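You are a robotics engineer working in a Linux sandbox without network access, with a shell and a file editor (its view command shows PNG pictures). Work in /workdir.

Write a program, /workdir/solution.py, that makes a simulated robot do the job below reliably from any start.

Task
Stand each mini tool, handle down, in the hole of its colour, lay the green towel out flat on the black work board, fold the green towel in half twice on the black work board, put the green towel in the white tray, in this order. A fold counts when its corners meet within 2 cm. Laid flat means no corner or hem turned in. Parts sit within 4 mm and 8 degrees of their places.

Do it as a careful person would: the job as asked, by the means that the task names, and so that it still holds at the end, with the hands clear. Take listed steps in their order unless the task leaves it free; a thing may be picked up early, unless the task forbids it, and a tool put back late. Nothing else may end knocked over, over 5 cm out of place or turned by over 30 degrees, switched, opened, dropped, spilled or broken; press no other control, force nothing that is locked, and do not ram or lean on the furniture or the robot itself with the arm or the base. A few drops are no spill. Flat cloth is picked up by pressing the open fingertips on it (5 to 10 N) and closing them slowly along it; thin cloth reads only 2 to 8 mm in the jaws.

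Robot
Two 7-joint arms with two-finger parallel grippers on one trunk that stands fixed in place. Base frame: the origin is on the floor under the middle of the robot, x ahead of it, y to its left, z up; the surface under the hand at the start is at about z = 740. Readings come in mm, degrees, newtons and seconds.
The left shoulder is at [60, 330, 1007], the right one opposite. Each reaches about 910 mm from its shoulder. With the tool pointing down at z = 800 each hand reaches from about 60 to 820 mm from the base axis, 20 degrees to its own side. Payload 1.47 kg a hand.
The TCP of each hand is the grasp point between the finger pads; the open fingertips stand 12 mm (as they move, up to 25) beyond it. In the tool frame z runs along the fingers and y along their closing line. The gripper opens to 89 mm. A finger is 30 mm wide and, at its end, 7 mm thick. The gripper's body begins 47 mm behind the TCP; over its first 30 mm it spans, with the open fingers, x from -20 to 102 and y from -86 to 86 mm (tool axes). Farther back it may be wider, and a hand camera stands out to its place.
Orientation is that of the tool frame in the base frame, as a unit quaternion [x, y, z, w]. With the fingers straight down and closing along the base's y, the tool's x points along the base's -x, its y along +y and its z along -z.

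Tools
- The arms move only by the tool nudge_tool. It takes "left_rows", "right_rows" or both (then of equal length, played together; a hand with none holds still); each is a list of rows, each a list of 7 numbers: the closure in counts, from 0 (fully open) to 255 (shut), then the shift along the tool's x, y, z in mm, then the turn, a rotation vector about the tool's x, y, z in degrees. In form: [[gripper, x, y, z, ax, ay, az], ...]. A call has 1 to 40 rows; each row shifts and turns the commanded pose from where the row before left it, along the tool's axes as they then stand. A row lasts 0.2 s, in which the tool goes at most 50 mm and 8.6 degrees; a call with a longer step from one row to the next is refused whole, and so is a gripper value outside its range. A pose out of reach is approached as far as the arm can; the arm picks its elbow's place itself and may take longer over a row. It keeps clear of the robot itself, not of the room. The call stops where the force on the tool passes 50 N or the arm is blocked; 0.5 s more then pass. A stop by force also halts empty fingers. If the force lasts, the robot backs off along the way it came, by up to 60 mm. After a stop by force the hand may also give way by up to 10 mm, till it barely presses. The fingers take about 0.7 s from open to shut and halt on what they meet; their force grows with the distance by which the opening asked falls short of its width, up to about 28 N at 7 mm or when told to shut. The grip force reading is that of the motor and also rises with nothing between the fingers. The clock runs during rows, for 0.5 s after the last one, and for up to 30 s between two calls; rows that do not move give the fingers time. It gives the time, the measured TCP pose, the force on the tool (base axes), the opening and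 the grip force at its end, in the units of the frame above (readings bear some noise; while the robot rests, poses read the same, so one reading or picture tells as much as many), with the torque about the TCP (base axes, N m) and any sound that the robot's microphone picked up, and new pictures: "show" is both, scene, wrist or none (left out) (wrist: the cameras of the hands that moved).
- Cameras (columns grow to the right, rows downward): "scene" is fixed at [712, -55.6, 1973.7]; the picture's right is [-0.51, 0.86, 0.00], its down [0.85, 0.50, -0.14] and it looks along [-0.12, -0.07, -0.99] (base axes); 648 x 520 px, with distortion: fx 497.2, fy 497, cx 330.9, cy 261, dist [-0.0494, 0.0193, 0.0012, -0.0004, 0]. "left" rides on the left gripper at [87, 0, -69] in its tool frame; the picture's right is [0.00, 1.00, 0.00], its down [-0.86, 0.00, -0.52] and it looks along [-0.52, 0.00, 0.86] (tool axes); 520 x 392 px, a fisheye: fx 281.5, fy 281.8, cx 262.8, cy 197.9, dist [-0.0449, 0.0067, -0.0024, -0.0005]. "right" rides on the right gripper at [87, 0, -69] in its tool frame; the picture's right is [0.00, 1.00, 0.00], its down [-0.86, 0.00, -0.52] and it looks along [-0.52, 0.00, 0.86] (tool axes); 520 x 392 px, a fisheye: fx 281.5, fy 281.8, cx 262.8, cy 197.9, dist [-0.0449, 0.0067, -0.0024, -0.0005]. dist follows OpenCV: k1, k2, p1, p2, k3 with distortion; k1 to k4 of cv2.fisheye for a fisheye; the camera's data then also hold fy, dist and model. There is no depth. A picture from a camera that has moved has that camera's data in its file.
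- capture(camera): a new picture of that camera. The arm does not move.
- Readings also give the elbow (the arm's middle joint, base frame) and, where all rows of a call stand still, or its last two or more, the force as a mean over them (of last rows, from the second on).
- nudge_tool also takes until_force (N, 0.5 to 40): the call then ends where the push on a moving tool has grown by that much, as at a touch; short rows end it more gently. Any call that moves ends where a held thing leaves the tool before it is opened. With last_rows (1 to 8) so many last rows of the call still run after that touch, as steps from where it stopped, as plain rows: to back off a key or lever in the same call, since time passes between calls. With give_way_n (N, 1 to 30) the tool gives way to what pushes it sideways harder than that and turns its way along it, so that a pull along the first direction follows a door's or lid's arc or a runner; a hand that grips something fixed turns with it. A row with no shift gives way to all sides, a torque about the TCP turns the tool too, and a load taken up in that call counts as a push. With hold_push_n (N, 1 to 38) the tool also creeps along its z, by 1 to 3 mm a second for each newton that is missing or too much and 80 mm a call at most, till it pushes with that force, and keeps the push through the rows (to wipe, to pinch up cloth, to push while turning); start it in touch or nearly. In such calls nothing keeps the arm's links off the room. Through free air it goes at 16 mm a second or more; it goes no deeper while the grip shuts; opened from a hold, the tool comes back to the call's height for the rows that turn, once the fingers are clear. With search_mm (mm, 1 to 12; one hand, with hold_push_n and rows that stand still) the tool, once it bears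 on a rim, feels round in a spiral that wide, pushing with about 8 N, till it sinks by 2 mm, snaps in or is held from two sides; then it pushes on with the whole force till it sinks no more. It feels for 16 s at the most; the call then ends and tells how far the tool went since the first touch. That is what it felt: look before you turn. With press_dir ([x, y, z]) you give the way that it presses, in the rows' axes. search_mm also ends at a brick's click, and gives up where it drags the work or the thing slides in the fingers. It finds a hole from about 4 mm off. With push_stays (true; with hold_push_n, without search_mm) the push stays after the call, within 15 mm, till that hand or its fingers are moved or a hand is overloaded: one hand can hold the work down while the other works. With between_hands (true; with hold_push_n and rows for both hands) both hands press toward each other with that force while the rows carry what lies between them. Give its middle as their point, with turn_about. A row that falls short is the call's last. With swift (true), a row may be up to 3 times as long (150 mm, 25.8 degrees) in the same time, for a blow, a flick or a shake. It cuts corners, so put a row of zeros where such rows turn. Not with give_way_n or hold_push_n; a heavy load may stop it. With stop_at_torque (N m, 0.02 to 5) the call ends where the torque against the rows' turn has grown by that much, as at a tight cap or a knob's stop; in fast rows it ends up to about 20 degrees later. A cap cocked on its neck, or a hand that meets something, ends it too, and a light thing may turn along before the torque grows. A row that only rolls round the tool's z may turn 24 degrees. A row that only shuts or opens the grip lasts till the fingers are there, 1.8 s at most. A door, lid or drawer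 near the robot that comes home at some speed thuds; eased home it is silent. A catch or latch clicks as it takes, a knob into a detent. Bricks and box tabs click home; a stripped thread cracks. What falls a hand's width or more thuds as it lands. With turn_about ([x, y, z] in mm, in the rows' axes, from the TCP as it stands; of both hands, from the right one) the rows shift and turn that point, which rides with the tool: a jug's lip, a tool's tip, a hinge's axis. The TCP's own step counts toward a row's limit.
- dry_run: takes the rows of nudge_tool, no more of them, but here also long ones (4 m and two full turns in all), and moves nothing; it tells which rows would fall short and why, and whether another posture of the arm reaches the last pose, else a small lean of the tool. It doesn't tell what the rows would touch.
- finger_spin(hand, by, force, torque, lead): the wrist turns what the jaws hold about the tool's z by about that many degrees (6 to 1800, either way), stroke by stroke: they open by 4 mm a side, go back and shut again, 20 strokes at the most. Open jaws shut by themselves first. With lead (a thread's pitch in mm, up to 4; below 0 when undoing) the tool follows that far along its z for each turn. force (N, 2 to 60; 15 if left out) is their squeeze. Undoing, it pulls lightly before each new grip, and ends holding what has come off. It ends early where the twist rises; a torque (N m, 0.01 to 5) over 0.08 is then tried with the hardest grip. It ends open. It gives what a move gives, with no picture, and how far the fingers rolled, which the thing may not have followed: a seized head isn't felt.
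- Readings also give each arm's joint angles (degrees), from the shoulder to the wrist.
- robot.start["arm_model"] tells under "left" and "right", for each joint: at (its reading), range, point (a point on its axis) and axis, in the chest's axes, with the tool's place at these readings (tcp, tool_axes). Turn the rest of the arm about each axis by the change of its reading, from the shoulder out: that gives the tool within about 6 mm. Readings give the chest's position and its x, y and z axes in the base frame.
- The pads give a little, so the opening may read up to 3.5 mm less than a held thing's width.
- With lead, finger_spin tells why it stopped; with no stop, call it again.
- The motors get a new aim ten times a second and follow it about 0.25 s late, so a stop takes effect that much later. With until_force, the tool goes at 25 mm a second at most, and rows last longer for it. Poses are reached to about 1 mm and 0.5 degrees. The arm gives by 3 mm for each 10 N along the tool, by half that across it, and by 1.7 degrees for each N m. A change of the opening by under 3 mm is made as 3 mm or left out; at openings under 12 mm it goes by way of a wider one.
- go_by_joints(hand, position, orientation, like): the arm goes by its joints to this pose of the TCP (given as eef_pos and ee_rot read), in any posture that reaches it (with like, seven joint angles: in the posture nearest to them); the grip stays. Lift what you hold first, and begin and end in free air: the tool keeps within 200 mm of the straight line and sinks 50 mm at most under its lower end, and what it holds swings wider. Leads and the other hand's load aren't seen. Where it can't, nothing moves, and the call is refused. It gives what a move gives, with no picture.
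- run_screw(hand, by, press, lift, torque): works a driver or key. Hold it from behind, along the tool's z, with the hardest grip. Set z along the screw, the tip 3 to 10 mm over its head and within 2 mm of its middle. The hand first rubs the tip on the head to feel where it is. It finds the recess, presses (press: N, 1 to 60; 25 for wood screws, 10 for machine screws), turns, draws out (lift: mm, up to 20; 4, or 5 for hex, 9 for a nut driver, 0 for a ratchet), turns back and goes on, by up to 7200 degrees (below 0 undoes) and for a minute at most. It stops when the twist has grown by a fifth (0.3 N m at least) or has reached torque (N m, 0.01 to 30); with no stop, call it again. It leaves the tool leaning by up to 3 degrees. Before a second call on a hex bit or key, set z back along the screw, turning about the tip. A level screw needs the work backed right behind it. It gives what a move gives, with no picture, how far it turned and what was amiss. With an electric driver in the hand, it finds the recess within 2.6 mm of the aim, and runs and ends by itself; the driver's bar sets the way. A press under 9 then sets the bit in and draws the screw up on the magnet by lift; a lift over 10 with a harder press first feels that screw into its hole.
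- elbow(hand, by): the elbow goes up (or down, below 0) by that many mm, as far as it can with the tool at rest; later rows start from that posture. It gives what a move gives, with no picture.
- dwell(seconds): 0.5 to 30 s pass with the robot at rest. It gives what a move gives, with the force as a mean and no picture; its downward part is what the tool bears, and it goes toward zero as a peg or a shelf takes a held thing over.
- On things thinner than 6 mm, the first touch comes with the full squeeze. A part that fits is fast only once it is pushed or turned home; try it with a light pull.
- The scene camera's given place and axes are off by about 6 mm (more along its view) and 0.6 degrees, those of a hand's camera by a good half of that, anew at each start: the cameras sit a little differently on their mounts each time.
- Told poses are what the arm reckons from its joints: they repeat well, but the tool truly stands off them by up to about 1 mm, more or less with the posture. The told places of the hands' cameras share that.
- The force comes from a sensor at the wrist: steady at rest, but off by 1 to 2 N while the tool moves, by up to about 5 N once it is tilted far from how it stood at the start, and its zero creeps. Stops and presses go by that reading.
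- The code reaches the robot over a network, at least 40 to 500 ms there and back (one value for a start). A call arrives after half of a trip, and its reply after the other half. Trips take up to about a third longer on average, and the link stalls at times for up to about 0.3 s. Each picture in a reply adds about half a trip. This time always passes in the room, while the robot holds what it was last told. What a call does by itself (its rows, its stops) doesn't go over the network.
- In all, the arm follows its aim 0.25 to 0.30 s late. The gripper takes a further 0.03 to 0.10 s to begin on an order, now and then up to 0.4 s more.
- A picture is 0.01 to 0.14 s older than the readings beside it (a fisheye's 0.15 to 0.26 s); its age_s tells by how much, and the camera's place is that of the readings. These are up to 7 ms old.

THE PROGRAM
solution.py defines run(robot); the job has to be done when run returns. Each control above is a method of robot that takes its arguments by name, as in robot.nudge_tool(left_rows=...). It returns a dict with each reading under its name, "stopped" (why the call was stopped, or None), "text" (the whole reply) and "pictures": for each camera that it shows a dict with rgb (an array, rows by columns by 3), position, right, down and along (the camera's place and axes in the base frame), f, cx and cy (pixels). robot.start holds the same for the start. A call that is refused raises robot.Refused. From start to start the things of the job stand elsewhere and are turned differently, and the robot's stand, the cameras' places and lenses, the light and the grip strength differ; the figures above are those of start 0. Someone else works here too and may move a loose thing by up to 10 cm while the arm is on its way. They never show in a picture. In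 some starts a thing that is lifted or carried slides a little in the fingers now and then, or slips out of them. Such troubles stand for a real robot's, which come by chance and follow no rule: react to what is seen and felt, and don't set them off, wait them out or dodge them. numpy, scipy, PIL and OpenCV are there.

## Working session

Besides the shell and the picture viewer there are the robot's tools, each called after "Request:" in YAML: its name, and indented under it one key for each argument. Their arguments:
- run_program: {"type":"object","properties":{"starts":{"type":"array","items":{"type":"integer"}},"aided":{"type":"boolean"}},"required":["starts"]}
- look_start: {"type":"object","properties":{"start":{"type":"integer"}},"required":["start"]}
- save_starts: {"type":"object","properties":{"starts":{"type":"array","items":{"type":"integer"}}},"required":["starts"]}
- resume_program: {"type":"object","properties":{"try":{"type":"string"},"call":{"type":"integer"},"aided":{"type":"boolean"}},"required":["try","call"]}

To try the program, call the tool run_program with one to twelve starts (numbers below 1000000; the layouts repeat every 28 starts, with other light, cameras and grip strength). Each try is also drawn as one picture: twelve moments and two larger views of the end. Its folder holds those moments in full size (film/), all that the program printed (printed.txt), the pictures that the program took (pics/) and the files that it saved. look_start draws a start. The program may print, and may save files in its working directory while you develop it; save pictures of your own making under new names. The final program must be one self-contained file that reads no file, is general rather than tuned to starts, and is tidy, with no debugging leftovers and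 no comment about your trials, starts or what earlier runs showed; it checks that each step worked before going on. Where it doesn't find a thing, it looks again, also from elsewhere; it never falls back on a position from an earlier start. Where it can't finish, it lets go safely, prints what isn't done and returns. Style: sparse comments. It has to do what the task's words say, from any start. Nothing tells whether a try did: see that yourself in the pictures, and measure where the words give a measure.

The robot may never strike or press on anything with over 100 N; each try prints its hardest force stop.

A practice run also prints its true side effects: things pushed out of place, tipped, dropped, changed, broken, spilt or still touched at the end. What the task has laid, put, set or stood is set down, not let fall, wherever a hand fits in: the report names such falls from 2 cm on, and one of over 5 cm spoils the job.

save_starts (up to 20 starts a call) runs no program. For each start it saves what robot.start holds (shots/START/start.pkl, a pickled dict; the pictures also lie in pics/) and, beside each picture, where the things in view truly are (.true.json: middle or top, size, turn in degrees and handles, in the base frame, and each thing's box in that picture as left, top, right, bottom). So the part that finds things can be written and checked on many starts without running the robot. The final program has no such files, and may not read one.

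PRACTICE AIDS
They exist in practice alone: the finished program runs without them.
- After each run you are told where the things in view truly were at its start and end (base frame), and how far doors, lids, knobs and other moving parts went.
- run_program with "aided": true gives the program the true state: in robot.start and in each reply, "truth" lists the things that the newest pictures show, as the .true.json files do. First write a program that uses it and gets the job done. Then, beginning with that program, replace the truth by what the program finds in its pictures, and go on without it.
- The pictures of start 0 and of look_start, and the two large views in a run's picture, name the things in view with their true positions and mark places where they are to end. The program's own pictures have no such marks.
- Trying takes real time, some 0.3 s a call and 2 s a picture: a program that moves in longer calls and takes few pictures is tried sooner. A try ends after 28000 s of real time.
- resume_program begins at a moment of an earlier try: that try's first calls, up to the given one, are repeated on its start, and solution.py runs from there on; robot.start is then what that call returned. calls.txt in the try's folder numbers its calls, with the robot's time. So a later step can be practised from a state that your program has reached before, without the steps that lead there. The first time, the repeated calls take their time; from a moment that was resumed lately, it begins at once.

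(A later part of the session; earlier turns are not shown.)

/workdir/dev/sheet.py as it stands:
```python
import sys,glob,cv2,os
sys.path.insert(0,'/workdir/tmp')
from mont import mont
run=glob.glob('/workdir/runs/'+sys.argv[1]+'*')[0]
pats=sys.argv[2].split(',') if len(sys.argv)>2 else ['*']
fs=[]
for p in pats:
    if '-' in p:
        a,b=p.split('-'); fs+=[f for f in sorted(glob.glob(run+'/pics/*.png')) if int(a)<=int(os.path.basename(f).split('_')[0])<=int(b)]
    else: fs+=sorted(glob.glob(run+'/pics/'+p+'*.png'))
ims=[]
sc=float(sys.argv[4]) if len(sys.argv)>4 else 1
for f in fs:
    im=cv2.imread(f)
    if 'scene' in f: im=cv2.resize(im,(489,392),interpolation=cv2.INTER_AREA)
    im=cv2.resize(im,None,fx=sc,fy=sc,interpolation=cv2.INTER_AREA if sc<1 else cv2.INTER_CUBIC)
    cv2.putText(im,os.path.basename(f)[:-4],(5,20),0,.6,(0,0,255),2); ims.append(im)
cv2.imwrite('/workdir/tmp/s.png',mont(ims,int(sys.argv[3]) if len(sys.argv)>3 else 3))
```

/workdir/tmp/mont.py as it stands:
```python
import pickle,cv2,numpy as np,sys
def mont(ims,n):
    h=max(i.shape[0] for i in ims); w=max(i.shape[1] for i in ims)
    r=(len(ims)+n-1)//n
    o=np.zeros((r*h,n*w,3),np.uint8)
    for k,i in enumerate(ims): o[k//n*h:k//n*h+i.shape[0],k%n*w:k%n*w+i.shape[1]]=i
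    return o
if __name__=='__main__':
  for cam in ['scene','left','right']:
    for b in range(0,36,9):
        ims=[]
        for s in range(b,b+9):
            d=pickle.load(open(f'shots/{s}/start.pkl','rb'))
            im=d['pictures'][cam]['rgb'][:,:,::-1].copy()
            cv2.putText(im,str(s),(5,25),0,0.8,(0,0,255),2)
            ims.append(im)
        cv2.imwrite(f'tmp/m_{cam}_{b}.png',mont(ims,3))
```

```bash
cd /workdir; ls runs; for r in runs/009* runs/010*; do cut -c1-170 $r/printed.txt; done; python3 dev/sheet.py 009 1-99 5 0.7; cp tmp/s.png tmp/s1.png;  python3 dev/sheet.py 010 1-99 5 0.7
```

```text
003_start1
004_start20
005_start20
006_start20
007_start20
008_start20
009_start13
009_start20
posture left t 5.2 p [560.2, 150.2, 999.5] F [0.2, -0.1, -0.2] w 88.8 gf 0.0 q [10.1, 11.0, 10.8, 98.2, -2.4, 71.1, -68.3]
posture right t 8.1 p [560.3, -300.3, 999.7] F [-0.1, -0.2, -0.4] w 88.8 gf 0.1 q [-0.8, 5.0, 4.3, 105.6, -0.4, 69.5, -86.0]
 t 8.1 corners [[422, -30, 744], [456, -328, 752], [876, -284, 750], [842, 14, 750]] open 1.0 top 752.0 ctr [654.0, -160.0, 750.0] {}
pressed left t 14.1 p [631.2, -35.1, 773.3] F [-1.0, 1.6, 7.5] w 50.0 gf 1.2 q [27.8, 54.9, 7.9, 67.0, -7.7, 58.4, -48.0]
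pressed right t 14.1 p [661.6, -286.0, 772.1] F [-2.1, -0.3, 8.8] w 50.4 gf 1.8 q [0.3, 39.5, 4.6, 94.5, -4.2, 46.1, -89.3]
pinched left t 22.9 p [632.6, -36.2, 775.3] F [1.8, -1.4, 6.8] w 3.1 gf 3.6 q [27.4, 54.7, 8.2, 67.2, -7.5, 58.0, -48.4]
pinched right t 22.9 p [662.2, -285.7, 774.1] F [0.0, 0.5, 6.5] w 4.4 gf 3.9 q [0.2, 39.3, 4.8, 94.5, -4.3, 46.1, -89.4]
hang t 28.7 corners [[608, -2, 773], [654, -297, 764], [660, -309, 765], [628, -12, 764]] open 0.08 top 974.0 ctr [643.0, -159.0, 867.0] {}
laid t 36.9 corners [[481, 2, 750], [477, -293, 752], [482, -305, 750], [513, -12, 750]] open 0.48 top 773.0 ctr [581.0, -154.0, 753.0] {}
freed t 41.2 corners [[481, 2, 750], [477, -293, 752], [482, -304, 750], [513, -12, 750]] open 0.52 top 768.0 ctr [582.0, -153.0, 752.0] {}
real 171.8860068321228
 t 41.2 corners [[481, 2, 750], [477, -293, 752], [482, -304, 750], [513, -12, 750]] open 0.52 top 768.0 ctr [582.0, -153.0, 752.0] {}
joints right t 48.6 p [660.1, -199.8, 899.8] F [0.0, -0.6, -0.5] w 29.6 gf 0.1 q [-24.2, 42.5, 51.8, 83.8, -34.5, 70.3, 31.7]
pressed left t 54.4 p [504.5, -153.3, 778.4] F [-1.3, 0.6, 6.3] w 50.4 gf 1.0 q [40.1, 42.4, 13.6, 94.1, -49.6, 37.4, -92.5]
pressed right t 54.4 p [699.7, -150.2, 771.0] F [-0.6, 0.3, 6.4] w 51.2 gf 2.1 q [-10.2, 60.2, 41.9, 71.2, -40.3, 62.9, 34.6]
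pinched left t 63.0 p [506.2, -153.5, 779.8] F [0.2, 0.6, 7.8] w 4.8 gf 7.2 q [40.1, 42.2, 13.3, 94.3, -50.1, 36.8, -92.0]
pinched right t 63.0 p [700.0, -150.4, 772.9] F [-1.0, 0.7, 7.2] w 0.0 gf 19.8 q [-10.1, 59.9, 41.8, 71.1, -40.2, 63.1, 34.3]
 t 63.0 corners [[468, -42, 750], [462, -254, 754], [465, -278, 750], [516, -37, 750]] open 0.45 top 777.0 ctr [577.0, -161.0, 754.0] {}
 t 64.4 corners [[469, -39, 750], [460, -252, 754], [463, -276, 750], [516, -36, 750]] open 0.45 top 782.0 ctr [575.0, -159.0, 754.0] {}
 left t 64.4 p [504.3, -152.0, 788.3] F [0.1, -0.3, -0.2] w 4.8 gf 6.8 q [39.5, 41.0, 14.1, 94.9, -49.1, 37.7, -93.1]
 right t 64.4 p [698.2, -151.7, 782.8] F [-0.2, -0.2, -0.7] w 0.0 gf 20.2 q [-10.3, 58.6, 41.9, 71.7, -39.6, 63.9, 34.2]
hang t 67.5 corners [[437, -157, 786], [458, -188, 802], [440, -182, 784], [457, -171, 780]] open 0.19 top 925.0 ctr [532.0, -155.0, 816.0] {}
laid t 73.3 corners [[443, -192, 750], [450, -183, 759], [439, -197, 751], [449, -198, 753]] open 0.18 top 818.0 ctr [534.0, -151.0, 765.0] {}
freed t 77.7 corners [[442, -193, 750], [449, -186, 759], [438, -198, 751], [448, -199, 753]] open 0.2 top 812.0 ctr [534.0, -153.0, 765.0] {}
real 328.40667510032654
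 t 81.2 corners [[442, -193, 750], [449, -186, 759], [438, -198, 751], [448, -199, 753]] open 0.2 top 812.0 ctr [534.0, -153.0, 765.0] {}
pressed right t 88.3 p [552.7, -63.9, 772.9] F [-0.9, 1.1, 5.7] w 56.7 gf 1.3 q [-5.5, 44.4, 43.5, 99.5, -42.9, 58.2, 56.9]
pinched right t 91.9 p [553.0, -88.1, 774.1] F [0.7, 1.8, 6.3] w 0.0 gf 22.9 q [-8.4, 42.2, 43.3, 102.6, -42.5, 56.8, 55.4]
 t 91.9 corners [[439, -195, 749], [446, -185, 758], [436, -200, 751], [445, -202, 751]] open 0.19 top 820.0 ctr [533.0, -154.0, 764.0] {}
 right t 94.2 p [552.3, -89.0, 784.9] F [0.4, -0.1, -0.2] w 0.0 gf 23.3 q [-8.7, 40.9, 43.9, 102.6, -41.4, 57.9, 54.7]
hang t 102.5 corners [[438, -198, 750], [446, -188, 758], [436, -203, 751], [445, -205, 751]] open 0.2 top 811.0 ctr [533.0, -157.0, 764.0] {}
 t 107.4 corners [[438, -198, 750], [446, -188, 758], [436, -203, 751], [445, -205, 751]] open 0.2 top 811.0 ctr [533.0, -157.0, 764.0] {}
laid t 112.2 corners [[438, -198, 750], [446, -188, 758], [436, -203, 751], [445, -205, 751]] open 0.2 top 811.0 ctr [533.0, -157.0, 764.0] {}
freed t 116.6 corners [[438, -198, 750], [446, -188, 758], [436, -203, 751], [445, -205, 751]] open 0.2 top 811.0 ctr [533.0, -157.0, 764.0] {}
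 t 118.5 corners [[438, -198, 750], [446, -188, 758], [436, -203, 751], [445, -205, 751]] open 0.2 top 811.0 ctr [533.0, -157.0, 764.0] {}
real 504.36177253723145
posture left t 5.0 p [560.1, 149.3, 999.7] F [-0.4, 0.2, 0.1] w 88.8 gf 0.1 q [10.3, 11.2, 10.6, 97.9, -2.1, 71.4, -68.7]
posture right t 7.7 p [559.7, -299.6, 1000.0] F [0.1, -0.1, 0.2] w 88.8 gf 0.0 q [-0.8, 4.6, 4.5, 106.0, -0.4, 69.2, -86.3]
 t 7.7 corners [[425, -15, 745], [444, -315, 752], [866, -292, 750], [846, 7, 750]] open 1.0 top 752.0 ctr [650.0, -157.0, 750.0] {}
pressed left t 11.8 p [635.4, -29.7, 773.3] F [-2.5, 0.8, 7.4] w 50.4 gf 1.8 q [27.2, 55.1, 7.8, 66.6, -7.6, 58.6, -51.4]
pressed right t 11.8 p [651.2, -285.1, 773.5] F [-1.8, -0.2, 6.9] w 50.4 gf 1.1 q [0.4, 37.6, 4.6, 97.4, -3.9, 45.1, -86.3]
pinched left t 20.3 p [636.2, -30.0, 775.4] F [0.7, -0.4, 6.5] w 5.2 gf 4.8 q [27.2, 54.4, 7.8, 67.7, -7.7, 57.5, -51.2]
pinched right t 20.3 p [652.5, -284.9, 775.9] F [-0.4, 0.4, 7.0] w 4.8 gf 3.1 q [0.4, 37.5, 4.6, 97.2, -4.0, 45.3, -86.1]
hang t 24.5 corners [[624, 1, 763], [635, -298, 762], [649, -303, 763], [650, -9, 766]] open 0.07 top 971.0 ctr [642.0, -155.0, 864.0] {}
laid t 32.2 corners [[474, 5, 751], [473, -296, 753], [481, -301, 750], [483, -2, 750]] open 0.5 top 773.0 ctr [578.0, -152.0, 752.0] {}
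freed t 35.9 corners [[474, 5, 751], [472, -295, 754], [480, -301, 750], [483, -2, 750]] open 0.53 top 766.0 ctr [578.0, -152.0, 751.0] {}
real 153.82265257835388
 t 35.9 corners [[474, 5, 751], [472, -295, 754], [480, -301, 750], [483, -2, 750]] open 0.53 top 766.0 ctr [578.0, -152.0, 751.0] {}
joints right t 42.1 p [659.9, -199.8, 899.8] F [-0.1, 0.0, 0.0] w 29.6 gf 0.1 q [-24.4, 42.7, 52.1, 83.7, -34.6, 70.5, 31.6]
pressed left t 46.6 p [488.2, -150.0, 777.2] F [-2.0, 0.8, 6.2] w 50.8 gf 0.7 q [41.2, 40.5, 13.1, 97.4, -50.2, 36.7, -90.2]
pressed right t 46.6 p [683.5, -147.6, 774.5] F [-1.6, -0.2, 7.3] w 50.8 gf 0.9 q [-12.0, 57.3, 42.8, 76.7, -40.5, 61.4, 37.0]
pinched left t 55.6 p [489.8, -151.0, 779.0] F [0.3, 0.3, 8.0] w 6.8 gf 6.9 q [41.1, 40.3, 12.9, 97.5, -50.7, 35.9, -89.9]
pinched right t 55.6 p [683.9, -148.3, 776.7] F [0.2, -0.1, 6.6] w 8.8 gf 23.5 q [-11.9, 57.0, 42.6, 76.8, -40.3, 61.4, 36.9]
 t 55.6 corners [[472, -20, 751], [477, -279, 754], [484, -283, 750], [480, -25, 750]] open 0.45 top 773.0 ctr [580.0, -152.0, 753.0] {}
 t 56.7 corners [[474, -20, 751], [476, -275, 754], [483, -279, 750], [481, -25, 750]] open 0.43 top 781.0 ctr [580.0, -150.0, 754.0] {}
 left t 56.7 p [488.7, -148.8, 787.1] F [1.2, 0.3, 0.3] w 5.6 gf 4.0 q [40.6, 39.2, 13.6, 98.0, -49.7, 37.1, -91.1]
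 right t 56.7 p [682.4, -148.0, 786.4] F [-1.1, 0.0, -0.1] w 2.0 gf 4.9 q [-12.0, 56.0, 42.9, 76.8, -39.5, 62.6, 36.6]
hang t 59.0 corners [[477, -135, 781], [477, -188, 780], [489, -184, 774], [486, -135, 798]] open 0.14 top 922.0 ctr [580.0, -148.0, 849.0] {}
laid t 64.1 corners [[472, -169, 750], [481, -215, 753], [493, -213, 750], [487, -173, 752]] open 0.28 top 779.0 ctr [582.0, -127.0, 756.0] {}
freed t 67.8 corners [[472, -170, 750], [481, -216, 752], [494, -214, 750], [487, -173, 752]] open 0.3 top 778.0 ctr [583.0, -128.0, 756.0] {}
real 300.5155599117279
 t 70.1 corners [[472, -170, 750], [481, -216, 752], [494, -214, 750], [487, -173, 752]] open 0.3 top 778.0 ctr [583.0, -128.0, 756.0] {}
pressed right t 76.1 p [674.8, -120.9, 774.7] F [1.1, -0.6, 5.7] w 56.8 gf 1.4 q [-9.8, 67.2, 53.1, 63.5, -46.4, 76.7, -51.8]
pinched right t 79.4 p [651.2, -120.4, 778.1] F [2.5, -0.2, 7.3] w 8.8 gf 11.6 q [-13.7, 63.4, 54.1, 72.7, -45.8, 74.0, -49.0]
 t 79.4 corners [[474, -170, 750], [484, -219, 752], [496, -217, 750], [490, -173, 752]] open 0.27 top 784.0 ctr [583.0, -128.0, 755.0] {}
 right t 80.5 p [648.7, -121.0, 787.7] F [0.0, 0.1, 0.1] w 7.2 gf 7.6 q [-14.0, 62.5, 54.5, 72.8, -44.8, 75.0, -49.4]
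hang t 88.1 corners [[499, -114, 789], [472, -192, 827], [477, -198, 836], [499, -161, 822]] open 0.09 top 1028.0 ctr [495.0, -120.0, 926.0] {}
 t 91.7 corners [[501, -451, 781], [477, -526, 817], [477, -533, 827], [504, -501, 815]] open 0.1 top 1021.0 ctr [494.0, -459.0, 918.0] {}
laid t 97.4 corners [[511, -448, 754], [530, -539, 758], [544, -546, 754], [536, -504, 754]] open 0.31 top 790.0 ctr [635.0, -458.0, 759.0] {}
freed t 101.2 corners [[511, -448, 754], [530, -539, 758], [543, -546, 754], [536, -504, 754]] open 0.32 top 788.0 ctr [636.0, -457.0, 759.0] {}
 t 103.0 corners [[511, -448, 754], [530, -539, 758], [543, -546, 754], [536, -504, 754]] open 0.32 top 788.0 ctr [636.0, -457.0, 759.0] {}
real 545.1674530506134cut: 'runs/010*/printed.txt': No such file or directory
Traceback (most recent call last):
  File "/workdir/dev/sheet.py", line 4, in <module>
    run=glob.glob('/workdir/runs/'+sys.argv[1]+'*')[0]
        ~~~~~~~~~~~~~~~~~~~~~~~~~~~~~~~~~~~~~~~~~~~^^^
IndexError: list index out of range
```

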